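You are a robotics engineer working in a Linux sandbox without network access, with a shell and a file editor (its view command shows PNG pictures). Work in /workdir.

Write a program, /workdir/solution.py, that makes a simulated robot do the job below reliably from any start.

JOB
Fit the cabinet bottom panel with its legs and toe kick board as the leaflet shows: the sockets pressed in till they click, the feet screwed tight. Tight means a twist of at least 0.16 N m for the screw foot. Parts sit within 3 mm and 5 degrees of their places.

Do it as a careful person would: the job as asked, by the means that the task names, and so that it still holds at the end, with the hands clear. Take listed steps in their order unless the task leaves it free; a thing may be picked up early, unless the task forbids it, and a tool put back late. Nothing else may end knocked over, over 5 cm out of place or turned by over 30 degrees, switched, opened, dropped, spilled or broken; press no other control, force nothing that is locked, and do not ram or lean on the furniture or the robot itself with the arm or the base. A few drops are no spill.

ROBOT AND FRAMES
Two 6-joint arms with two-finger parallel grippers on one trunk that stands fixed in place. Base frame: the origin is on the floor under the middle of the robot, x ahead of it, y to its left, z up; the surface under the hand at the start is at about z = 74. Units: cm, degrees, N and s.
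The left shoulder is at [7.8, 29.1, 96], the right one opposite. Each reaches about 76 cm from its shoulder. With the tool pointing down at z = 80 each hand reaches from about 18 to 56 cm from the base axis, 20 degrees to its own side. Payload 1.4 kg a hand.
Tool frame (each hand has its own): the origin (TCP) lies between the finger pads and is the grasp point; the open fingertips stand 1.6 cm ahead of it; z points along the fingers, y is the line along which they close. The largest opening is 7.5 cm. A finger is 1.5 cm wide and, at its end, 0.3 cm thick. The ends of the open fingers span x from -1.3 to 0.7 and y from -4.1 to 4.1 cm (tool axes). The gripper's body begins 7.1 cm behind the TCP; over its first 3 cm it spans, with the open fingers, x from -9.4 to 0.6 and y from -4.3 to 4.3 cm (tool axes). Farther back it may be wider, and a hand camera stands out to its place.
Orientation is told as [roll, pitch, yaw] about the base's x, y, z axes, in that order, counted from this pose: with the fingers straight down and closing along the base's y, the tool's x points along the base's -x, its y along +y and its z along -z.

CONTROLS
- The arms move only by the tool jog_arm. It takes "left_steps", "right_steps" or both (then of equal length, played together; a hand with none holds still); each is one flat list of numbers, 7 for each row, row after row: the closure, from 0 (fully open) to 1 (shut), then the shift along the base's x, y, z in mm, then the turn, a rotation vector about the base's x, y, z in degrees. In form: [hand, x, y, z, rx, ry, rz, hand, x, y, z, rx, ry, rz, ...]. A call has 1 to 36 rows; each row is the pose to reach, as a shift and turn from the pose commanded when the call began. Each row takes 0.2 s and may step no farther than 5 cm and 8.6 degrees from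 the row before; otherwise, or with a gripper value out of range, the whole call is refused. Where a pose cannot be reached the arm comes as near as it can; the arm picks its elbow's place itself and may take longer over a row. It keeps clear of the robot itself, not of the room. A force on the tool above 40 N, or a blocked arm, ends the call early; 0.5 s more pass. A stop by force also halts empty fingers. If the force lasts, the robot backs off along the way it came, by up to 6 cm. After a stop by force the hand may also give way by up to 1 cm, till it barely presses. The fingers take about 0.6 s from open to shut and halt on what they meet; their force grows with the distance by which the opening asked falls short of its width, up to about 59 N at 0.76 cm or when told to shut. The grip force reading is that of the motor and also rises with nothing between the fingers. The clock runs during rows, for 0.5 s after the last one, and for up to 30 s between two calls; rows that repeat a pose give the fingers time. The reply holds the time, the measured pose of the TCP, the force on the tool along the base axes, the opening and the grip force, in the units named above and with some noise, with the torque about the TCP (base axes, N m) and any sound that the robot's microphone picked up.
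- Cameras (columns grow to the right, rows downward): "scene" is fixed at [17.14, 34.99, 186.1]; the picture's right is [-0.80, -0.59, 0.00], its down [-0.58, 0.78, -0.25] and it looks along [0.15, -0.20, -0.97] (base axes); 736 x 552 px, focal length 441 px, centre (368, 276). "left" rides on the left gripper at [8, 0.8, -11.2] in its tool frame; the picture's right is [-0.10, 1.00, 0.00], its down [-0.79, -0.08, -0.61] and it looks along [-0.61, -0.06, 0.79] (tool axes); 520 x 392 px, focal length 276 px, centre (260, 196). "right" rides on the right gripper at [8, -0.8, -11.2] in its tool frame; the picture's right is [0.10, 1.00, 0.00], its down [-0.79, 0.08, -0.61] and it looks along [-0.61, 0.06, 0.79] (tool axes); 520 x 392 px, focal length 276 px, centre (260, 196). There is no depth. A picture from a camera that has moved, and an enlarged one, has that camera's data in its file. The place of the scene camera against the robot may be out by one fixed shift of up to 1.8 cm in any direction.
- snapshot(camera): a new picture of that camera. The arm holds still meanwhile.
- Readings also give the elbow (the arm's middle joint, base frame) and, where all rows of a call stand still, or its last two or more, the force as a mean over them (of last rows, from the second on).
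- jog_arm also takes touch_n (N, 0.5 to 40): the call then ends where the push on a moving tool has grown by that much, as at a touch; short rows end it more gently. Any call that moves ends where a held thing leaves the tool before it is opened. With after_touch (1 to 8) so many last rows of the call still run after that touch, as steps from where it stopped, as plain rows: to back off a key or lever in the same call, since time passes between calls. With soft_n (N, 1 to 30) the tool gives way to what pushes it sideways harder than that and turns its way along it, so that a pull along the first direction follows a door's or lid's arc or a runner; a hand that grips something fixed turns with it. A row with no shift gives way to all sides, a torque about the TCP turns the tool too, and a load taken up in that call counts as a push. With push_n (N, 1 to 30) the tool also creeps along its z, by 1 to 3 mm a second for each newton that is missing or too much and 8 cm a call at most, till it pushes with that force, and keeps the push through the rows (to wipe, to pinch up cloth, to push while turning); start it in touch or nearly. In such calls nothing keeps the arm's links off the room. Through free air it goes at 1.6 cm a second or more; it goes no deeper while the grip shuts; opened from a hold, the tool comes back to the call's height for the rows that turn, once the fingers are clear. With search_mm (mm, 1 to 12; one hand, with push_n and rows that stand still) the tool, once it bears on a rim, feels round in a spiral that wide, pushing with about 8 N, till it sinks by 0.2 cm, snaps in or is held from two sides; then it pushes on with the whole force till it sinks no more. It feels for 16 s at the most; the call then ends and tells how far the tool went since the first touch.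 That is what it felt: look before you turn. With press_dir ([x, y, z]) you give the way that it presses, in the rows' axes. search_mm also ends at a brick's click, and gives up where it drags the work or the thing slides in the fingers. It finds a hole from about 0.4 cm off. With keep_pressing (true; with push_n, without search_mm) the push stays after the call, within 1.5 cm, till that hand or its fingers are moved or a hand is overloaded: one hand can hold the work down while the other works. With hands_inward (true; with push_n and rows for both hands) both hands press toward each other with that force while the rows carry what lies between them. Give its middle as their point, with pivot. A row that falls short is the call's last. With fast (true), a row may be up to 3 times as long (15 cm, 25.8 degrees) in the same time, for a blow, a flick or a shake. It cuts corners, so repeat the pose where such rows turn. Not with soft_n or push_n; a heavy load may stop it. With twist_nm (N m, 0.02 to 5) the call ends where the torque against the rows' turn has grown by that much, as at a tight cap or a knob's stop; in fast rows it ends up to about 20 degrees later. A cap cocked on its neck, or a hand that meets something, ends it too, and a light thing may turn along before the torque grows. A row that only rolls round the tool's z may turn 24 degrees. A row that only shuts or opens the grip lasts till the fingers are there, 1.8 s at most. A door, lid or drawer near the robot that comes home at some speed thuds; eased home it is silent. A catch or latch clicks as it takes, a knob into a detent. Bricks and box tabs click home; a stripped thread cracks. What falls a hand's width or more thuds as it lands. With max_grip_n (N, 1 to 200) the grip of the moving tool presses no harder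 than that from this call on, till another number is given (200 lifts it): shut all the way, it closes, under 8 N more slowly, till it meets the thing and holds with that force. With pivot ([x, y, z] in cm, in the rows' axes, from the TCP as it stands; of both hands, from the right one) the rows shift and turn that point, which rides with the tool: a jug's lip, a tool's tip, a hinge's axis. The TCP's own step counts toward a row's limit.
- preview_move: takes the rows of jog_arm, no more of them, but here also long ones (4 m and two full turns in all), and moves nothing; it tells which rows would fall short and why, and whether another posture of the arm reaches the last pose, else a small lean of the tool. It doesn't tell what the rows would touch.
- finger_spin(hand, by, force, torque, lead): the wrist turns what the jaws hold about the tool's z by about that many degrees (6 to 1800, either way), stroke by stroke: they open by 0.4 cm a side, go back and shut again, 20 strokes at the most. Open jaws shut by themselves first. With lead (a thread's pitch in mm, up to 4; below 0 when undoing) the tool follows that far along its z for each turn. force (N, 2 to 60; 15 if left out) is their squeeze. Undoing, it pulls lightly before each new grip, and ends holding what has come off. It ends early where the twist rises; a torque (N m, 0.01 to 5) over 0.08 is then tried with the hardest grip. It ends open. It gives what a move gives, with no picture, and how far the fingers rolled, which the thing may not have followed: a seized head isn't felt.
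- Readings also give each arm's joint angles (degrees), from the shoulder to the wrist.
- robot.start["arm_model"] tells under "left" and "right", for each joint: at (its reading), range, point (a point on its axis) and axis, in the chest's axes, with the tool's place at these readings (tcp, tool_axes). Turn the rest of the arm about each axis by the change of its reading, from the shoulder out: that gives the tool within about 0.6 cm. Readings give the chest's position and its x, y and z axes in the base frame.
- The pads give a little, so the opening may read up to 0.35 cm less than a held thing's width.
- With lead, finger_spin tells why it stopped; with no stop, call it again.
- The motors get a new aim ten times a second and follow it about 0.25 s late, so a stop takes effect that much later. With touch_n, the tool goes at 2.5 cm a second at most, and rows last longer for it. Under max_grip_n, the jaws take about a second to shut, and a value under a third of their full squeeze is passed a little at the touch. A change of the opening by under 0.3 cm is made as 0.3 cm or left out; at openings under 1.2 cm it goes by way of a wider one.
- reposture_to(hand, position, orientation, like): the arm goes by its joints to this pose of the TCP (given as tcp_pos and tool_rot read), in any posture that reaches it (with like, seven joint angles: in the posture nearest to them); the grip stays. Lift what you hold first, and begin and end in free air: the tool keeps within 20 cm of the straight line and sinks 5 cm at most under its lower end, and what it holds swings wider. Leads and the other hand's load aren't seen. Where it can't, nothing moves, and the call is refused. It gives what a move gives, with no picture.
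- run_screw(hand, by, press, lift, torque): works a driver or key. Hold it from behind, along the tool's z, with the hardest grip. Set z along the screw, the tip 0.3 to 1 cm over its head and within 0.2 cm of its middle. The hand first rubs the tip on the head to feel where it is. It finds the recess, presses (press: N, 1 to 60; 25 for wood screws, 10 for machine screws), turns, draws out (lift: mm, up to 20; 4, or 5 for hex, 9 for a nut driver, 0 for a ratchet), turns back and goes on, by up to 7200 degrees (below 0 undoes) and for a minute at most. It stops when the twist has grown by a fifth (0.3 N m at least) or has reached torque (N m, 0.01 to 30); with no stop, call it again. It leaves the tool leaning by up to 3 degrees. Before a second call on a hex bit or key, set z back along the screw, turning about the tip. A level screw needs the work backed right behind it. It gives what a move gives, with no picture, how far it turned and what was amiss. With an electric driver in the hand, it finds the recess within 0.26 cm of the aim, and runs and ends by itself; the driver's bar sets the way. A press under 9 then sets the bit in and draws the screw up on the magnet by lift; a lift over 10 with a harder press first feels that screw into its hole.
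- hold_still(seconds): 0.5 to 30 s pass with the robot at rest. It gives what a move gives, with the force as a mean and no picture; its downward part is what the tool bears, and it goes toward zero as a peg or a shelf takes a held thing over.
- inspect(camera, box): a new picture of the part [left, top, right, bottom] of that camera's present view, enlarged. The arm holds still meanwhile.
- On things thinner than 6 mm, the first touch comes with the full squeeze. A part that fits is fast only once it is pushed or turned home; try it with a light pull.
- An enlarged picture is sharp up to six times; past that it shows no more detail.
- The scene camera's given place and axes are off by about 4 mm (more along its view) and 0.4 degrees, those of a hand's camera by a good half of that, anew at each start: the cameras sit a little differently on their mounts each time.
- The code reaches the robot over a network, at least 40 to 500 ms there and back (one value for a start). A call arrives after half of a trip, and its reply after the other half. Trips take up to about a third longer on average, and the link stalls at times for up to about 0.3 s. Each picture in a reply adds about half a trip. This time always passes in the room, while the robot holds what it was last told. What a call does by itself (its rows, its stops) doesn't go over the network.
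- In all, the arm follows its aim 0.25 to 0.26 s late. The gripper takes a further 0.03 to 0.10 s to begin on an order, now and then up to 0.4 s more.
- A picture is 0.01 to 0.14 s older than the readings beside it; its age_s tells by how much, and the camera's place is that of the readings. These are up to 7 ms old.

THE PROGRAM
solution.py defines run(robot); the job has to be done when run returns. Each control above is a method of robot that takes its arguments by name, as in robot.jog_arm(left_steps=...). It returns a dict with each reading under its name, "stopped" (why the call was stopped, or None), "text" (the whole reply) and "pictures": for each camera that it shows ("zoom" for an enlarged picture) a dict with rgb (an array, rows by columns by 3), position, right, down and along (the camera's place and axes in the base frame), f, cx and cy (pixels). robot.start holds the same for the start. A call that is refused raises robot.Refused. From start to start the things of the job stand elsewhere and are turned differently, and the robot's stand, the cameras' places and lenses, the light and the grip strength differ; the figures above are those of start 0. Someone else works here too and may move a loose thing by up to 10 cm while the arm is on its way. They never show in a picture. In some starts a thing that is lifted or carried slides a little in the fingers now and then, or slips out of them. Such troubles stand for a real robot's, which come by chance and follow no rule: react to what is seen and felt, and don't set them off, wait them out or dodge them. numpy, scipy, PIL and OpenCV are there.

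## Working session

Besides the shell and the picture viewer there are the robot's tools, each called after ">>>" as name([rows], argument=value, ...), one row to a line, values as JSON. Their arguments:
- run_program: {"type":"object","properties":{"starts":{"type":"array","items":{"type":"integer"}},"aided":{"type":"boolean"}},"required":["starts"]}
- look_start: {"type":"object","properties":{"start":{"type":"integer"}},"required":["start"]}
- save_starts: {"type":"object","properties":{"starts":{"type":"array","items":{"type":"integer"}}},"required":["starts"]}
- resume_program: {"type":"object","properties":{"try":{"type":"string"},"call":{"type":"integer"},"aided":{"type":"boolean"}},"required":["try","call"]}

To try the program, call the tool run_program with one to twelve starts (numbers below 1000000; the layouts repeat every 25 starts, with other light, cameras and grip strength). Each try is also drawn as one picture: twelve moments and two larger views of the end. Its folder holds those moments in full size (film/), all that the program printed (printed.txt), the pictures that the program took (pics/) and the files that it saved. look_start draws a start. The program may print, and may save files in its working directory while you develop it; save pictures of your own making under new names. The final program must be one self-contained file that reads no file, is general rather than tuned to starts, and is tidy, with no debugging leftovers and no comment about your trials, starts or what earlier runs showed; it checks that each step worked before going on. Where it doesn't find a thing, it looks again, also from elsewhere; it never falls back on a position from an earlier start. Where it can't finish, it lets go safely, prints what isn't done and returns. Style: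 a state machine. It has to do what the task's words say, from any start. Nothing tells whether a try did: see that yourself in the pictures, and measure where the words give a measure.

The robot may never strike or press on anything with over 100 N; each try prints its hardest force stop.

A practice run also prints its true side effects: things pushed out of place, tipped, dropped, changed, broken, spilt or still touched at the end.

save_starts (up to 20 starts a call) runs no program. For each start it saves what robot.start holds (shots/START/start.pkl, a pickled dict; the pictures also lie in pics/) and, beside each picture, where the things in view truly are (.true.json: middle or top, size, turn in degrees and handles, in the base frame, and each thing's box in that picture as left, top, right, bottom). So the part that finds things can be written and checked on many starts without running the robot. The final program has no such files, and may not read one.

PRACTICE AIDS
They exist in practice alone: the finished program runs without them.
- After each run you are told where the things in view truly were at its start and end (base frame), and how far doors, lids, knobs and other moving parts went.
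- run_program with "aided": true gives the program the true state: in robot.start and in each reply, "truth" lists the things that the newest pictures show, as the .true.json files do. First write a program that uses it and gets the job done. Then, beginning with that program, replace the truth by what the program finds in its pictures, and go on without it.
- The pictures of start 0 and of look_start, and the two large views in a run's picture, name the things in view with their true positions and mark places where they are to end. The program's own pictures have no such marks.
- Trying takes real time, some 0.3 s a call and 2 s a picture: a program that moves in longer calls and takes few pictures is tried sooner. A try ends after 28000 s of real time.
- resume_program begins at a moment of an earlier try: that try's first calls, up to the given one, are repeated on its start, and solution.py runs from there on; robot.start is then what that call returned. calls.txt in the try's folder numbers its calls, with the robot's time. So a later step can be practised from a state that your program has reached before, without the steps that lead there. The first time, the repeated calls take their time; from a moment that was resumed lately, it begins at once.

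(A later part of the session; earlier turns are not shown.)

>>> run_program(starts=[337,327,347,346,325,326,328,331,333,334,338,339])

```text
start 337: the program ran to its end; ended at 1916 s after 837 calls; force stops 0; side effects: none; picture: runs/048_start337/film.png
truly, at the start (base frame, cm): plinth leg middle [37.7, -30.7, 77.8], turned 177.0 degrees; plinth leg middle [61.1, 9.5, 77.8], turned -14.0 degrees; plinth leg middle [62.6, 3.9, 77.8], turned 18.0 degrees; plinth leg middle [44.5, -15.8, 75.5], turned 106.0 degrees; kick clip middle [37.2, 59.7, 74.8], turned -173.0 degrees; kick clip middle [61.6, 29.7, 74.8], turned 116.0 degrees; toe kick board middle [45.0, -20.5, 79.4], turned 0.0 degrees; leg socket middle [47.0, 51.3, 76.6], turned -90.0 degrees; screw foot middle [28.8, 0.4, 75.6], turned 20.0 degrees; leg socket middle [66.0, 58.3, 75.8], turned 131.0 degrees; screw foot middle [33.3, -10.2, 75.8], turned -90.0 degrees; leg socket middle [38.8, 42.9, 75.8], turned 6.0 degrees; screw foot middle [41.1, -2.2, 75.8], turned -90.0 degrees; leg socket middle [55.0, 42.7, 76.6], turned -90.0 degrees; screw foot middle [64.2, -11.5, 75.6], turned -62.0 degrees; leg holder middle [45.0, -6.2, 74.9], turned -90.0 degrees
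truly, at the end (base frame, cm): plinth leg middle [50.5, 9.0, 80.6], turned 178.0 degrees; plinth leg middle [51.2, 29.9, 80.6], turned 177.0 degrees; plinth leg middle [39.4, 30.3, 80.6], turned -2.0 degrees; plinth leg middle [38.6, 9.4, 80.6], turned -92.0 degrees; kick clip middle [38.2, 30.4, 79.2], turned -92.0 degrees; kick clip middle [37.4, 9.4, 79.2], turned -91.0 degrees; toe kick board middle [34.4, 20.0, 80.6], turned -92.0 degrees; leg socket middle [51.2, 30.0, 76.6], turned -92.0 degrees; screw foot middle [51.2, 29.9, 84.5], turned 79.0 degrees; leg socket middle [38.7, 9.4, 76.6], turned 88.0 degrees; screw foot middle [38.6, 9.4, 84.5], turned -83.0 degrees; leg socket middle [50.5, 9.0, 76.6], turned -92.0 degrees; screw foot middle [39.4, 30.3, 84.5], turned -94.0 degrees; leg socket middle [39.4, 30.4, 76.6], turned -92.0 degrees; screw foot middle [50.5, 9.0, 84.5], turned -33.0 degrees
All parts are fitted.

start 327: the program ran to its end; ended at 1774 s after 798 calls; force stops 0; side effects: none; picture: runs/048_start327/film.png
truly, at the start (base frame, cm): plinth leg middle [66.1, 8.5, 77.8], turned -127.0 degrees; plinth leg middle [67.1, -2.1, 77.8], turned -43.0 degrees; plinth leg middle [68.2, -18.0, 77.8], turned 53.0 degrees; plinth leg middle [70.0, -25.9, 75.5], turned -95.0 degrees; kick clip middle [40.4, 53.8, 74.8], turned -107.0 degrees; kick clip middle [38.0, 40.4, 74.8], turned 179.0 degrees; toe kick board middle [55.5, -30.6, 79.4], turned 2.0 degrees; leg socket middle [52.3, 39.3, 76.6], turned -86.0 degrees; screw foot middle [33.1, -4.7, 75.6], turned -110.0 degrees; leg socket middle [52.8, 30.7, 76.6], turned -86.0 degrees; screw foot middle [37.0, -21.0, 75.8], turned -94.0 degrees; leg socket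 middle [36.7, 31.2, 75.8], turned 84.0 degrees; screw foot middle [33.4, -13.3, 75.7], turned -114.0 degrees; leg socket middle [59.3, 50.1, 75.8], turned -12.0 degrees; screw foot middle [44.8, -21.5, 75.8], turned -94.0 degrees; leg holder middle [48.9, -17.7, 74.9], turned -94.0 degrees
truly, at the end (base frame, cm): plinth leg middle [56.7, -0.6, 80.6], turned 177.0 degrees; plinth leg middle [56.9, 20.5, 80.6], turned -2.0 degrees; plinth leg middle [45.0, 20.5, 80.6], turned 90.0 degrees; plinth leg middle [44.8, -0.5, 80.6], turned -90.0 degrees; kick clip middle [43.7, -0.5, 79.2], turned -88.0 degrees; kick clip middle [43.8, 20.5, 79.2], turned -88.0 degrees; toe kick board middle [40.4, 9.9, 80.6], turned -90.0 degrees; leg socket middle [56.7, -0.6, 76.6], turned -90.0 degrees; screw foot middle [56.9, 20.5, 84.5], turned -51.0 degrees; leg socket middle [56.9, 20.4, 76.6], turned -90.0 degrees; screw foot middle [45.0, 20.5, 84.5], turned -94.0 degrees; leg socket middle [45.0, 20.5, 76.6], turned 90.0 degrees; screw foot middle [56.7, -0.6, 84.5], turned -56.0 degrees; leg socket middle [44.9, -0.5, 76.6], turned -90.0 degrees; screw foot middle [44.8, -0.5, 84.5], turned -65.0 degrees
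All parts are fitted.

start 347: the program ran to its end; ended at 1628 s after 788 calls; force stops 0; side effects: none; picture: runs/048_start347/film.png
truly, at the start (base frame, cm): plinth leg middle [29.9, 11.7, 77.8], turned -56.0 degrees; plinth leg middle [62.0, 22.0, 77.8], turned -50.0 degrees; plinth leg middle [62.4, 3.5, 77.8], turned 179.0 degrees; plinth leg middle [47.8, -22.6, 75.9], turned -172.0 degrees; kick clip middle [27.8, 23.8, 74.8], turned 4.0 degrees; kick clip middle [31.8, 37.9, 74.8], turned 77.0 degrees; toe kick board middle [43.3, -38.1, 78.8], turned 179.0 degrees; leg socket middle [64.7, 35.3, 75.8], turned -93.0 degrees; screw foot middle [33.3, -7.2, 75.8], turned -90.0 degrees; leg socket middle [48.5, 36.0, 76.6], turned -81.0 degrees; screw foot middle [29.2, -14.0, 75.7], turned -15.0 degrees; leg socket middle [55.1, 45.7, 76.6], turned -81.0 degrees; screw foot middle [62.4, -26.6, 75.6], turned 69.0 degrees; leg socket middle [32.4, 53.1, 75.8], turned -40.0 degrees; screw foot middle [69.7, -15.7, 75.6], turned -87.0 degrees; leg holder middle [45.0, -11.2, 74.9], turned -90.0 degrees
truly, at the end (base frame, cm): plinth leg middle [51.9, 25.4, 80.6], turned -93.0 degrees; plinth leg middle [51.6, 4.4, 80.6], turned -90.0 degrees; plinth leg middle [40.1, 25.6, 80.6], turned 179.0 degrees; plinth leg middle [39.7, 4.6, 80.6], turned 179.0 degrees; kick clip middle [38.5, 4.6, 79.2], turned -89.0 degrees; kick clip middle [38.9, 25.6, 79.2], turned -89.0 degrees; toe kick board middle [35.3, 15.1, 80.6], turned -91.0 degrees; leg socket middle [39.8, 4.6, 76.6], turned -91.0 degrees; screw foot middle [51.9, 25.4, 84.5], turned -38.0 degrees; leg socket middle [51.9, 25.4, 76.6], turned -91.0 degrees;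 screw foot middle [40.1, 25.6, 84.5], turned 21.0 degrees; leg socket middle [40.1, 25.6, 76.6], turned -91.0 degrees; screw foot middle [51.6, 4.4, 84.5], turned 101.0 degrees; leg socket middle [51.6, 4.4, 76.6], turned -91.0 degrees; screw foot middle [39.7, 4.6, 84.5], turned -88.0 degrees
All parts are fitted.

start 346: the program ran to its end; ended at 1622 s after 705 calls; force stops 0; side effects: none; picture: runs/048_start346/film.png
truly, at the start (base frame, cm): plinth leg middle [58.6, -14.4, 77.8], turned 166.0 degrees; plinth leg middle [31.7, -27.5, 77.8], turned 1.0 degrees; plinth leg middle [54.7, 7.5, 77.8], turned -14.0 degrees; plinth leg middle [55.5, 0.6, 77.8], turned 120.0 degrees; kick clip middle [29.8, 45.6, 74.8], turned -18.0 degrees; kick clip middle [27.0, 35.9, 74.8], turned -115.0 degrees; toe kick board middle [50.3, -27.2, 79.4], turned 19.0 degrees; leg socket middle [57.0, 40.2, 75.8], turned -88.0 degrees; screw foot middle [24.1, -6.1, 75.6], turned -81.0 degrees; leg socket middle [46.0, 57.7, 75.8], turned -87.0 degrees; screw foot middle [28.3, -15.2, 75.8], turned -90.0 degrees; leg socket middle [32.4, 56.0, 75.8], turned 109.0 degrees; screw foot middle [36.1, -7.2, 75.8], turned -90.0 degrees; leg socket middle [49.3, 38.7, 76.6], turned -90.0 degrees; screw foot middle [24.0, 1.0, 75.6], turned 164.0 degrees; socket holder middle [45.3, 43.0, 74.9], turned -90.0 degrees
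truly, at the end (base frame, cm): plinth leg middle [46.6, 4.4, 80.6], turned 178.0 degrees; plinth leg middle [34.8, 4.5, 80.6], turned 0.0 degrees; plinth leg middle [46.7, 25.4, 80.6], turned 0.0 degrees; plinth leg middle [34.9, 25.5, 80.6], turned 90.0 degrees; kick clip middle [33.7, 25.5, 79.2], turned -90.0 degrees; kick clip middle [33.6, 4.5, 79.2], turned -91.0 degrees; toe kick board middle [30.2, 15.0, 80.6], turned -90.0 degrees; leg socket middle [34.8, 4.5, 76.6], turned -90.0 degrees; screw foot middle [34.8, 4.5, 84.5], turned -175.0 degrees; leg socket middle [46.7, 25.4, 76.6], turned -90.0 degrees; screw foot middle [46.7, 25.4, 84.5], turned -60.0 degrees; leg socket middle [34.9, 25.5, 76.6], turned 90.0 degrees; screw foot middle [46.6, 4.4, 84.5], turned -96.0 degrees; leg socket middle [46.6, 4.4, 76.6], turned -90.0 degrees; screw foot middle [34.9, 25.5, 84.5], turned -66.0 degrees
All parts are fitted.

start 325: the program ran to its end; ended at 2160 s after 989 calls; force stops 0; side effects: none; picture: runs/048_start325/film.png
truly, at the start (base frame, cm): plinth leg middle [61.2, -25.3, 75.5], turned -103.0 degrees; plinth leg middle [44.9, -40.9, 77.8], turned -90.0 degrees; plinth leg middle [49.2, -25.9, 77.8], turned 164.0 degrees; plinth leg middle [58.3, -17.6, 77.8], turned -141.0 degrees; kick clip middle [25.0, 14.8, 74.8], turned 0.0 degrees; kick clip middle [29.9, 39.4, 74.8], turned 22.0 degrees; toe kick board middle [41.9, -31.5, 79.4], turned 2.0 degrees; leg socket middle [60.9, 40.9, 75.8], turned 59.0 degrees; screw foot middle [22.8, -8.8, 75.6], turned 156.0 degrees; leg socket middle [39.5, 54.9, 75.8], turned -149.0 degrees; screw foot middle [23.4, -17.0, 75.6], turned 172.0 degrees; leg socket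 middle [60.1, 50.1, 75.8], turned -74.0 degrees; screw foot middle [57.4, 13.9, 75.6], turned 21.0 degrees; leg socket middle [50.0, 32.7, 76.6], turned -90.0 degrees; screw foot middle [36.1, -20.2, 75.8], turned -90.0 degrees; leg holder middle [40.0, -16.2, 74.9], turned -90.0 degrees
truly, at the end (base frame, cm): plinth leg middle [34.8, -1.0, 80.6], turned -179.0 degrees; plinth leg middle [46.3, 20.2, 80.6], turned -91.0 degrees; plinth leg middle [34.4, 20.1, 80.6], turned -89.0 degrees; plinth leg middle [46.6, -0.7, 80.6], turned -179.0 degrees; kick clip middle [33.5, -0.9, 79.2], turned -90.0 degrees; kick clip middle [33.2, 20.1, 79.2], turned -90.0 degrees; toe kick board middle [29.9, 9.5, 80.6], turned -89.0 degrees; leg socket middle [34.5, 20.0, 76.6], turned 91.0 degrees; screw foot middle [34.8, -1.0, 84.5], turned -78.0 degrees; leg socket middle [46.6, -0.7, 76.6], turned 91.0 degrees; screw foot middle [34.4, 20.1, 84.5], turned 171.0 degrees; leg socket middle [34.8, -0.9, 76.6], turned 91.0 degrees; screw foot middle [46.3, 20.2, 84.5], turned 21.0 degrees; leg socket middle [46.3, 20.2, 76.6], turned -89.0 degrees; screw foot middle [46.6, -0.7, 84.5], turned -62.0 degrees
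All parts are fitted.

start 326: the program ran to its end; ended at 1407 s after 693 calls; force stops 0; side effects: none; picture: runs/048_start326/film.png
truly, at the start (base frame, cm): plinth leg middle [28.5, -19.3, 77.8], turned -179.0 degrees; plinth leg middle [66.7, -11.4, 77.8], turned -33.0 degrees; plinth leg middle [68.7, -26.5, 77.8], turned 138.0 degrees; plinth leg middle [64.3, -1.4, 77.8], turned 92.0 degrees; kick clip middle [36.6, 26.0, 74.8], turned 129.0 degrees; kick clip middle [56.1, 44.5, 74.8], turned -174.0 degrees; toe kick board middle [48.0, -37.5, 79.4], turned -15.0 degrees; leg socket middle [64.7, 37.1, 75.8], turned 55.0 degrees; screw foot middle [28.7, -4.3, 75.6], turned 25.0 degrees; leg socket middle [32.4, 34.4, 75.8], turned -25.0 degrees; screw foot middle [28.7, 3.1, 75.6], turned -178.0 degrees; leg socket middle [43.1, 43.7, 75.8], turned -96.0 degrees; screw foot middle [41.1, -17.2, 75.8], turned -90.0 degrees; leg socket middle [53.6, 26.0, 76.6], turned -91.0 degrees; screw foot middle [41.1, -25.2, 75.8], turned -90.0 degrees; leg holder middle [45.0, -21.2, 74.9], turned -90.0 degrees
truly, at the end (base frame, cm): plinth leg middle [51.7, 15.4, 80.6], turned 180.0 degrees; plinth leg middle [39.8, 15.5, 80.6], turned -1.0 degrees; plinth leg middle [51.5, -5.7, 80.6], turned -180.0 degrees; plinth leg middle [39.6, -5.5, 80.6], turned 89.0 degrees; kick clip middle [38.5, -5.5, 79.2], turned -90.0 degrees; kick clip middle [38.7, 15.5, 79.2], turned -90.0 degrees; toe kick board middle [35.1, 5.0, 80.6], turned -91.0 degrees; leg socket middle [39.7, -5.5, 76.6], turned 89.0 degrees; screw foot middle [51.5, -5.7, 84.5], turned -6.0 degrees; leg socket middle [51.5, -5.7, 76.6], turned -91.0 degrees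; screw foot middle [51.7, 15.4, 84.5], turned -97.0 degrees; leg socket middle [39.9, 15.5, 76.6], turned -90.0 degrees; screw foot middle [39.8, 15.5, 84.5], turned -88.0 degrees; leg socket middle [51.7, 15.4, 76.6], turned -91.0 degrees; screw foot middle [39.6, -5.5, 84.5], turned -94.0 degrees
All parts are fitted.

start 328: the program ran to its end; ended at 1649 s after 809 calls; force stops 0; side effects: none; picture: runs/048_start328/film.png
truly, at the start (base frame, cm): plinth leg middle [61.3, -6.7, 77.8], turned -5.0 degrees; plinth leg middle [27.2, -19.5, 77.8], turned 73.0 degrees; plinth leg middle [48.1, -32.6, 75.9], turned 42.0 degrees; plinth leg middle [62.2, -33.4, 75.5], turned 38.0 degrees; kick clip middle [36.5, 40.2, 74.8], turned -39.0 degrees; kick clip middle [34.3, 26.5, 74.8], turned 15.0 degrees; toe kick board middle [45.6, -47.2, 78.8], turned -14.0 degrees; leg socket middle [47.1, 36.1, 76.6], turned -88.0 degrees; screw foot middle [29.5, -5.7, 75.6], turned -96.0 degrees; leg socket middle [57.9, 45.3, 75.8], turned -100.0 degrees; screw foot middle [31.1, -33.1, 75.6], turned -154.0 degrees; leg socket middle [45.5, 47.9, 75.8], turned 100.0 degrees; screw foot middle [41.1, -17.2, 75.8], turned -90.0 degrees; leg socket middle [65.7, 39.0, 75.8], turned -70.0 degrees; screw foot middle [41.1, -25.2, 75.8], turned -90.0 degrees; leg holder middle [45.0, -21.2, 74.9], turned -90.0 degrees
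truly, at the end (base frame, cm): plinth leg middle [51.7, -5.6, 80.6], turned 0.0 degrees; plinth leg middle [51.8, 15.4, 80.6], turned 88.0 degrees; plinth leg middle [40.0, 15.5, 80.6], turned 90.0 degrees; plinth leg middle [39.8, -5.5, 80.6], turned 0.0 degrees; kick clip middle [38.7, 15.5, 79.2], turned -91.0 degrees; kick clip middle [38.6, -5.5, 79.2], turned -91.0 degrees; toe kick board middle [35.2, 5.1, 80.6], turned -90.0 degrees; leg socket middle [51.7, -5.6, 76.6], turned -90.0 degrees; screw foot middle [51.8, 15.4, 84.5], turned 31.0 degrees; leg socket middle [40.0, 15.5, 76.6], turned -90.0 degrees; screw foot middle [51.7, -5.6, 84.5], turned 158.0 degrees; leg socket middle [51.8, 15.4, 76.6], turned 90.0 degrees; screw foot middle [40.0, 15.5, 84.5], turned -4.0 degrees; leg socket middle [39.9, -5.5, 76.6], turned -90.0 degrees; screw foot middle [39.8, -5.5, 84.5], turned -26.0 degrees
All parts are fitted.

start 331: the program ran to its end; ended at 1400 s after 725 calls; force stops 0; side effects: none; picture: runs/048_start331/film.png
truly, at the start (base frame, cm): plinth leg middle [66.0, 11.6, 77.8], turned -117.0 degrees; plinth leg middle [53.9, -15.2, 78.0], turned -90.0 degrees; plinth leg middle [68.7, 1.8, 77.8], turned -23.0 degrees; plinth leg middle [70.0, -11.1, 77.8], turned -80.0 degrees; kick clip middle [51.4, 56.6, 74.8], turned 87.0 degrees; kick clip middle [33.6, 25.1, 74.8], turned -143.0 degrees; toe kick board middle [53.5, -39.7, 78.8], turned -169.0 degrees; leg socket middle [75.5, 41.2, 75.8], turned -117.0 degrees; screw foot middle [38.3, -7.2, 75.8], turned -90.0 degrees; leg socket middle [51.6, 37.5, 76.6], turned -92.0 degrees; screw foot middle [32.6, -17.1, 75.6], turned -27.0 degrees; leg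 socket middle [36.0, 34.7, 75.8], turned -101.0 degrees; screw foot middle [46.1, -7.2, 75.8], turned -90.0 degrees; leg socket middle [42.2, 45.5, 75.8], turned 156.0 degrees; screw foot middle [64.5, -26.8, 75.6], turned -73.0 degrees; cabinet bottom panel middle [49.9, 15.0, 74.9], turned -90.0 degrees
truly, at the end (base frame, cm): plinth leg middle [56.8, 4.6, 80.6], turned -90.0 degrees; plinth leg middle [56.6, 25.5, 80.6], turned 0.0 degrees; plinth leg middle [45.0, 4.4, 80.6], turned -90.0 degrees; kick clip middle [43.7, 4.4, 79.2], turned -90.0 degrees; kick clip middle [43.6, 25.4, 79.2], turned -89.0 degrees; toe kick board middle [40.3, 14.9, 80.6], turned -90.0 degrees; leg socket middle [45.0, 4.4, 76.6], turned -90.0 degrees; screw foot middle [56.8, 4.6, 84.5], turned -131.0 degrees; leg socket middle [44.8, 25.4, 76.6], turned -90.0 degrees; screw foot middle [56.6, 25.5, 84.5], turned 4.0 degrees; leg socket middle [56.6, 25.5, 76.6], turned -90.0 degrees; screw foot middle [44.8, 25.4, 84.5], turned -86.0 degrees; leg socket middle [56.8, 4.6, 76.6], turned 90.0 degrees; screw foot middle [45.0, 4.4, 84.5], turned -73.0 degrees
All parts are fitted.

start 333: the program ran to its end; ended at 1378 s after 723 calls; force stops 0; side effects: none; picture: runs/048_start333/film.png
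truly, at the start (base frame, cm): plinth leg middle [66.2, 0.9, 77.8], turned -130.0 degrees; plinth leg middle [29.3, 22.3, 77.8], turned 29.0 degrees; plinth leg middle [59.8, -4.6, 77.8], turned -14.0 degrees; plinth leg middle [63.9, 7.7, 77.8], turned -163.0 degrees; kick clip middle [32.8, 49.1, 74.8], turned -72.0 degrees; kick clip middle [35.2, 63.3, 74.8], turned 81.0 degrees; toe kick board middle [42.7, -23.4, 79.4], turned -9.0 degrees; leg socket middle [55.9, 60.9, 75.8], turned 175.0 degrees; screw foot middle [30.1, -3.4, 75.8], turned -90.0 degrees; leg socket middle [47.0, 41.3, 76.6], turned -88.0 degrees; screw foot middle [30.2, -11.4, 75.8], turned -90.0 degrees; leg socket middle [54.8, 50.1, 76.6], turned -88.0 degrees; screw foot middle [28.7, 4.3, 75.6], turned -84.0 degrees; leg socket middle [62.5, 30.8, 75.8], turned 136.0 degrees; screw foot middle [38.0, -11.4, 75.8], turned -90.0 degrees; cabinet bottom panel middle [44.9, 20.0, 74.9], turned -90.0 degrees
truly, at the end (base frame, cm): plinth leg middle [39.5, 9.7, 80.6], turned -90.0 degrees; plinth leg middle [51.7, 30.4, 80.6], turned 87.0 degrees; plinth leg middle [51.3, 9.4, 80.6], turned -1.0 degrees; plinth leg middle [39.9, 30.7, 80.6], turned 179.0 degrees; kick clip middle [38.2, 9.7, 79.2], turned -90.0 degrees; kick clip middle [38.6, 30.7, 79.2], turned -90.0 degrees; toe kick board middle [35.0, 20.2, 80.6], turned -91.0 degrees; leg socket middle [39.5, 9.7, 76.6], turned 89.0 degrees; screw foot middle [51.7, 30.4, 84.5], turned -13.0 degrees; leg socket middle [51.7, 30.4, 76.6], turned 89.0 degrees; screw foot middle [39.5, 9.7, 84.5], turned -58.0 degrees; leg socket middle [51.3, 9.4, 76.6], turned -91.0 degrees; screw foot middle [51.3, 9.4, 84.5], turned 8.0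 degrees; leg socket middle [39.9, 30.7, 76.6], turned 89.0 degrees; screw foot middle [39.9, 30.7, 84.5], turned -91.0 degrees
All parts are fitted.

start 334: the program ran to its end; ended at 1406 s after 734 calls; force stops 0; side effects: none; picture: runs/048_start334/film.png
truly, at the start (base frame, cm): plinth leg middle [57.8, -0.4, 77.8], turned 69.0 degrees; plinth leg middle [61.7, -17.7, 77.8], turned -42.0 degrees; plinth leg middle [36.0, -42.7, 77.8], turned -33.0 degrees; plinth leg middle [59.0, -10.2, 77.8], turned 22.0 degrees; kick clip middle [27.7, 41.8, 74.8], turned -104.0 degrees; kick clip middle [23.5, 33.6, 74.8], turned -127.0 degrees; toe kick board middle [37.7, -31.4, 79.4], turned -6.0 degrees; leg socket middle [49.4, 51.1, 75.8], turned 75.0 degrees; screw foot middle [24.5, -4.0, 75.6], turned 4.0 degrees; leg socket middle [22.7, 17.2, 75.8], turned -133.0 degrees; screw foot middle [20.5, -17.4, 75.6], turned 56.0 degrees; leg socket middle [51.2, 40.5, 76.6], turned -94.0 degrees; screw foot middle [36.1, -12.2, 75.8], turned -90.0 degrees; leg socket middle [30.5, 50.9, 75.8], turned -176.0 degrees; screw foot middle [36.1, -20.2, 75.8], turned -90.0 degrees; leg holder middle [40.0, -16.2, 74.9], turned -90.0 degrees
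truly, at the end (base frame, cm): plinth leg middle [46.9, 20.3, 80.6], turned 89.0 degrees; plinth leg middle [34.7, -0.5, 80.6], turned -92.0 degrees; plinth leg middle [46.5, -0.6, 80.6], turned 0.0 degrees; plinth leg middle [35.0, 20.5, 80.6], turned 89.0 degrees; kick clip middle [33.8, 20.5, 79.2], turned -91.0 degrees; kick clip middle [33.6, -0.4, 79.2], turned -91.0 degrees; toe kick board middle [30.3, 10.1, 80.6], turned -91.0 degrees; leg socket middle [46.8, 20.3, 76.6], turned 89.0 degrees; screw foot middle [35.0, 20.5, 84.5], turned -3.0 degrees; leg socket middle [34.7, -0.4, 76.6], turned -91.0 degrees; screw foot middle [34.7, -0.5, 84.5], turned -135.0 degrees; leg socket middle [46.5, -0.6, 76.6], turned -91.0 degrees; screw foot middle [46.9, 20.3, 84.5], turned -91.0 degrees; leg socket middle [35.1, 20.6, 76.6], turned 89.0 degrees; screw foot middle [46.5, -0.6, 84.5], turned -57.0 degrees; board holder middle [37.5, -32.5, 75.2], turned 174.0 degrees
All parts are fitted.

start 338: the program ran to its end; ended at 1381 s after 670 calls; force stops 0; side effects: none; picture: runs/048_start338/film.png
truly, at the start (base frame, cm): plinth leg middle [27.6, 14.2, 77.8], turned 150.0 degrees; plinth leg middle [64.1, 4.9, 77.8], turned 55.0 degrees; plinth leg middle [63.1, 26.9, 77.8], turned -152.0 degrees; plinth leg middle [62.5, 11.3, 77.8], turned -123.0 degrees; kick clip middle [35.4, 61.0, 74.8], turned 92.0 degrees; kick clip middle [37.0, 50.4, 74.8], turned 105.0 degrees; toe kick board middle [48.3, -16.6, 79.4], turned 17.0 degrees; leg socket middle [68.2, 56.0, 75.8], turned 56.0 degrees; screw foot middle [33.3, 2.8, 75.8], turned -90.0 degrees; leg socket middle [62.5, 41.2, 75.8], turned -97.0 degrees; screw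 foot middle [28.3, -8.4, 75.6], turned 130.0 degrees; leg socket middle [55.0, 56.3, 76.6], turned -90.0 degrees; screw foot middle [48.9, -5.1, 75.8], turned 159.0 degrees; leg socket middle [25.8, 62.0, 75.8], turned 124.0 degrees; screw foot middle [41.1, -5.2, 75.8], turned -90.0 degrees; socket holder middle [51.0, 52.0, 74.9], turned -90.0 degrees
truly, at the end (base frame, cm): plinth leg middle [51.7, 35.5, 80.6], turned -179.0 degrees; plinth leg middle [39.7, 14.6, 80.6], turned 90.0 degrees; plinth leg middle [51.6, 14.5, 80.6], turned 177.0 degrees; plinth leg middle [39.9, 35.6, 80.6], turned -90.0 degrees; kick clip middle [38.7, 35.6, 79.2], turned -90.0 degrees; kick clip middle [38.5, 14.6, 79.2], turned -90.0 degrees; toe kick board middle [35.1, 25.1, 80.6], turned -91.0 degrees; leg socket middle [39.8, 14.6, 76.6], turned 90.0 degrees; screw foot middle [51.6, 14.5, 84.5], turned -127.0 degrees; leg socket middle [39.9, 35.6, 76.6], turned -90.0 degrees; screw foot middle [51.7, 35.5, 84.5], turned -20.0 degrees; leg socket middle [51.6, 14.5, 76.6], turned -90.0 degrees; screw foot middle [39.7, 14.6, 84.5], turned 166.0 degrees; leg socket middle [51.7, 35.5, 76.6], turned 90.0 degrees; screw foot middle [39.9, 35.6, 84.5], turned -97.0 degrees
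All parts are fitted.

start 339: the program ran to its end; ended at 1438 s after 710 calls; force stops 0; side effects: none; picture: runs/048_start339/film.png
truly, at the start (base frame, cm): plinth leg middle [24.3, 21.7, 77.8], turned 101.0 degrees; plinth leg middle [59.0, -12.3, 77.8], turned 135.0 degrees; plinth leg middle [57.4, 12.5, 77.8], turned 74.0 degrees; plinth leg middle [54.0, -15.6, 75.5], turned -101.0 degrees; kick clip middle [29.9, 55.0, 74.8], turned -22.0 degrees; kick clip middle [39.7, 63.1, 74.8], turned 163.0 degrees; toe kick board middle [48.9, -21.7, 79.4], turned 1.0 degrees; leg socket middle [57.6, 33.9, 75.8], turned -16.0 degrees; screw foot middle [21.8, -0.5, 75.6], turned 44.0 degrees; leg socket middle [29.0, 41.0, 75.8], turned -41.0 degrees; screw foot middle [28.3, -10.2, 75.8], turned -90.0 degrees; leg socket middle [67.8, 47.8, 75.8], turned 10.0 degrees; screw foot middle [36.1, -2.2, 75.8], turned -90.0 degrees; leg socket middle [50.0, 42.7, 76.6], turned -90.0 degrees; screw foot middle [36.1, -10.2, 75.8], turned -90.0 degrees; socket holder middle [46.0, 47.0, 74.9], turned -90.0 degrees
truly, at the end (base frame, cm): plinth leg middle [46.9, 30.5, 80.6], turned 90.0 degrees; plinth leg middle [35.1, 30.5, 80.6], turned 180.0 degrees; plinth leg middle [46.9, 9.5, 80.6], turned 90.0 degrees; plinth leg middle [35.0, 9.5, 80.6], turned 179.0 degrees; kick clip middle [33.8, 30.5, 79.2], turned -89.0 degrees; kick clip middle [33.9, 9.5, 79.2], turned -89.0 degrees; toe kick board middle [30.5, 20.0, 80.6], turned -90.0 degrees; leg socket middle [35.1, 30.5, 76.6], turned -90.0 degrees; screw foot middle [35.0, 9.5, 84.5], turned -111.0 degrees; leg socket middle [46.9, 9.5, 76.6], turned -90.0 degrees;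 screw foot middle [35.1, 30.5, 84.5], turned -59.0 degrees; leg socket middle [35.1, 9.5, 76.6], turned -90.0 degrees; screw foot middle [46.9, 30.5, 84.5], turned -82.0 degrees; leg socket middle [46.9, 30.5, 76.6], turned -90.0 degrees; screw foot middle [46.9, 9.5, 84.5], turned -96.0 degrees
All parts are fitted.
```

```bash
cd /workdir; for s in 337 327 347 346 325 326 328 331 333 334 338 339; do echo "--- $s $(grep -c 'ENTRY.*OUT' runs/048_start$s/out.txt) outs; $(grep cpu runs/048_start$s/out.txt)"; grep "SETBACK\|VERIFY \|SHORT\|RELOC\|SLID\|gone\|route short" runs/048_start$s/out.txt | grep -v "== " | sed "s/TRUE.*//" | tr -s ' ' | cut -c1-140; done
```

```text
--- 337 4 outs; [837 1915] cpu 176
[143 309] inhand [ 0.4 0.7 0.19 1.69 0.24 12.1 ] tight 0.32 0.68 0.58 loose 0.93 SLID
[267 631] inhand [ 0.11 0.17 -0.18 -0.32 1.08 -0.12] tight 0.81 0.68 0.85 loose 0.90 SLID
[282 660] inhand [-0.02 -0.27 -0.12 0.11 -0.02 -1.08] tight 0.72 0.75 0.92 loose 1.00 SLID
[284 665] inhand [ 0.04 0. -0.02 0.04 -0.6 0. ] tight 0.81 0.76 0.93 loose 0.99 SLID
[362 824] inhand [ 0.27 -0.1 -0.29 -0.71 -3.49 0. ] tight 0.72 0.61 0.69 loose 0.81 SLID
[470 1085] inhand [-0.12 -0.12 0.01 -0.42 0.34 0. ] tight 0.78 0.65 0.76 loose 0.86 SLID
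[823 1890] VERIFY -0.13 -0.06 0.27 [2.32 0.09] 
[837 1915] VERIFY 0.04 -0.11 0.18 [-0.24 -0.08] 
--- 327 4 outs; [798 1773] cpu 162
[109 228] inhand [ 0.03 -0.05 -0.78 -0.01 1.49 0.31] tight 0.20 0.68 0.60 loose 0.94 SLID
[210 479] inhand [-0.05 0.01 0.16 0.03 0.36 -0.08] tight 0.76 0.54 0.87 loose 0.84 SLID
[226 517] inhand [-0. -0.01 -0.01 0.63 -0.42 0.17] tight 0.85 0.60 0.93 loose 0.95 SLID
[228 523] inhand [-0.14 0.01 -0.06 -0.04 0.1 -0.08] tight 0.86 0.70 0.95 loose 0.97 SLID
[641 1436] inhand [ 0.38 0.01 -0.21 0. -1.43 0.01] tight 0.76 0.57 0.93 loose 0.84 SLID
[782 1746] VERIFY 1.04 0.17 -0.01 [0.43 3.68] 
[798 1773] VERIFY 0.13 0.04 -0.00 [-0.3 0.32] 
--- 347 7 outs; [788 1628] cpu 155
[203 406] SETBACK the fingers missed the leg 
[239 484] SETBACK the fingers missed the leg 
[788 1628] VERIFY 0.01 -0.00 -0.27 [ 1.61 -1.17] 
--- 346 4 outs; [705 1621] cpu 117
[549 1276] SETBACK the foot does not come free 
[705 1621] VERIFY -0.09 -0.04 0.11 [ 0.3 -0.71] 
--- 325 2 outs; [989 2159] cpu 267
[170 346] inhand [-0.03 0.12 0.11 1.12 0.33 -0.01] tight 0.89 0.69 0.87 loose 0.95 SLID
[187 394] inhand [ 0.04 -0.06 0.06 -0.03 -0.13 -0.2 ] tight 0.76 0.63 0.94 loose 0.98 SLID
[189 399] inhand [-0.09 0.04 -0.06 0.28 -0.07 0.08] tight 0.70 0.61 0.94 loose 0.97 SLID
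[255 534] inhand [ 0.02 0.05 0. 0.08 -0.21 0.18] tight 0.79 0.40 0.72 loose 0.89 SLID
[264 552] SETBACK the fingers missed the clip 
[270 560] SETBACK the fingers missed the clip 
[279 583] SETBACK the fingers missed the clip 
[426 886] inhand [-0.01 0.01 0.03 0.24 0.15 0. ] tight 0.78 0.61 0.81 loose 0.85 SLID
[808 1781] SETBACK the fingers missed the foot 
[989 2159] VERIFY -0.03 -0.06 0.06 [-1.49 -1.35] 
--- 326 1 outs; [693 1406] cpu 109
[693 1406] VERIFY 0.10 -0.09 0.03 [0.18 7.52] 
--- 328 1 outs; [809 1648] cpu 198
[158 306] SETBACK the fingers missed the leg 
[165 325] SETBACK the fingers missed the leg 
[171 340] SETBACK the fingers missed the leg 
[183 368] inhand [-0.01 -0. 0.03 -1.04 -0.02 -0.15] tight 0.64 0.51 0.83 loose 0.95 SLID
[234 499] inhand [-0.04 -0. 0.15 0.46 0.35 0.05] tight 0.74 0.58 0.93 loose 1.00 SLID
[236 505] inhand [-0.01 -0.02 -0.06 0.05 -0.02 0.02] tight 0.73 0.53 0.94 loose 1.00 SLID
[252 537] inhand [ 0.09 -0.06 -0.09 0.26 0.64 -0.47] tight 0.71 0.64 0.94 loose 0.97 SLID
[809 1648] VERIFY 0.01 -0.12 0.08 [ 0.65 -0.5 ] 
--- 331 2 outs; [725 1400] cpu 108
[110 209] inhand [-0.48 -0.35 0.06 -1.32 1.71 -3.62] tight 0.78 0.59 0.91 loose 0.86 SLID
[206 382] inhand [-0.06 -0.21 0.02 -2.47 1.77 0.01] tight 0.79 0.69 0.89 loose 0.88 SLID
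[725 1400] VERIFY -0.01 -0.04 -0.27 [0.99 3.6 ] 
--- 333 4 outs; [723 1378] cpu 104
[107 192] inhand [ 0.04 0.06 -0.97 1.38 0.41 0.07] tight 0.35 0.78 0.55 loose 0.93 SLID
[226 412] SETBACK the fingers missed the clip 
[723 1378] VERIFY 0.00 -0.11 0.04 [ 0.86 -0.28] 
--- 334 4 outs; [734 1406] cpu 114
[109 200] inhand [ 0.33 0.02 0.11 -0.85 -0.74 -16.19] tight 0.94 0.67 0.90 loose 1.00 SLID
[202 372] SETBACK the fingers missed the clip 
[475 922] inhand [ 0.06 -0.2 -0.1 -3.15 -0.74 0. ] tight 0.78 0.61 0.92 loose 0.84 SLID
[716 1382] VERIFY 0.16 -0.02 0.66 [2.44 3. ] 
[734 1406] VERIFY -0.08 -0.06 0.13 [-0.53 0. ] 
--- 338 1 outs; [670 1381] cpu 105
[140 288] inhand [-0.04 0.1 0.06 0.02 -0.09 -0. ] tight 0.00 0.02 0.00 loose 1.00 SLID
[670 1381] VERIFY -0.03 -0.11 -0.13 [-0.44 0.53] 
--- 339 2 outs; [710 1438] cpu 120
[72 141] route short 0.4 left [-26.32 9.88 137.07 28.33 75.93 -67.86] [ 25.57 46.14 73.92 54.38 76.01 -64.09] True k5 gap 2.1 ends 2.2 3.0 S
[383 756] inhand [ 0.28 -0.13 -0.19 -1.08 -2.54 -0. ] tight 0.80 0.60 0.94 loose 0.87 SLID
[710 1438] VERIFY -0.09 -0.00 0.23 [ 0.67 -1.54] 
```

```bash
cd /workdir; ls; wc -l src/*; cat dev/clean.py; cat dev/mk.sh; diff -r src tmp/src_048 && echo same
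```

```text
__pycache__
dev
final.py
pics
runs
shots
solution.py
src
start0
tmp
    19 src/00_head.py
    76 src/10_geometry.py
    94 src/20_shapes.py
    85 src/25_parts.py
   184 src/30_vision.py
   275 src/40_arm.py
   268 src/50_plan.py
   153 src/60_survey.py
   354 src/65_world.py
   214 src/68_grip.py
   802 src/70_job.py
  2524 total
"""src/*.py without the development aids -> final.py"""
import ast, glob, re
text = ''.join(open(f).read() for f in sorted(glob.glob('src/*.py')))
AIDS = {'debug', 'keep', 'stash', 'checkpoint', 'show_world'}
def is_aid(n): return isinstance(n, ast.Expr) and isinstance(n.value, ast.Call) and getattr(n.value.func, 'id', '') in AIDS
drop = set()
for n in ast.walk(ast.parse(text)):
    if is_aid(n) or (isinstance(n, ast.If) and not n.orelse and all(map(is_aid, n.body))):
        drop |= set(range(n.lineno, n.end_lineno + 1))
out = ''.join(l for k, l in enumerate(text.splitlines(True), 1) if k not in drop)
assert not re.search(r'\b(debug|keep|stash|checkpoint|show_world|truth\w*|why_short)\(', out)
open('final.py', 'w').write(out)
print(len(drop), 'lines dropped;', out.count('\n'), 'left')
#!/bin/bash
# usage: mk.sh "left=11, t=900"
cd /workdir; (cat src/*.py dev/dbg.py; echo "STOP.update($1)"; cat dev/guard.py) > solution.py; python -m py_compile solution.py && echo built; python -m pyflakes solution.py 2>/dev/null | head
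same
```

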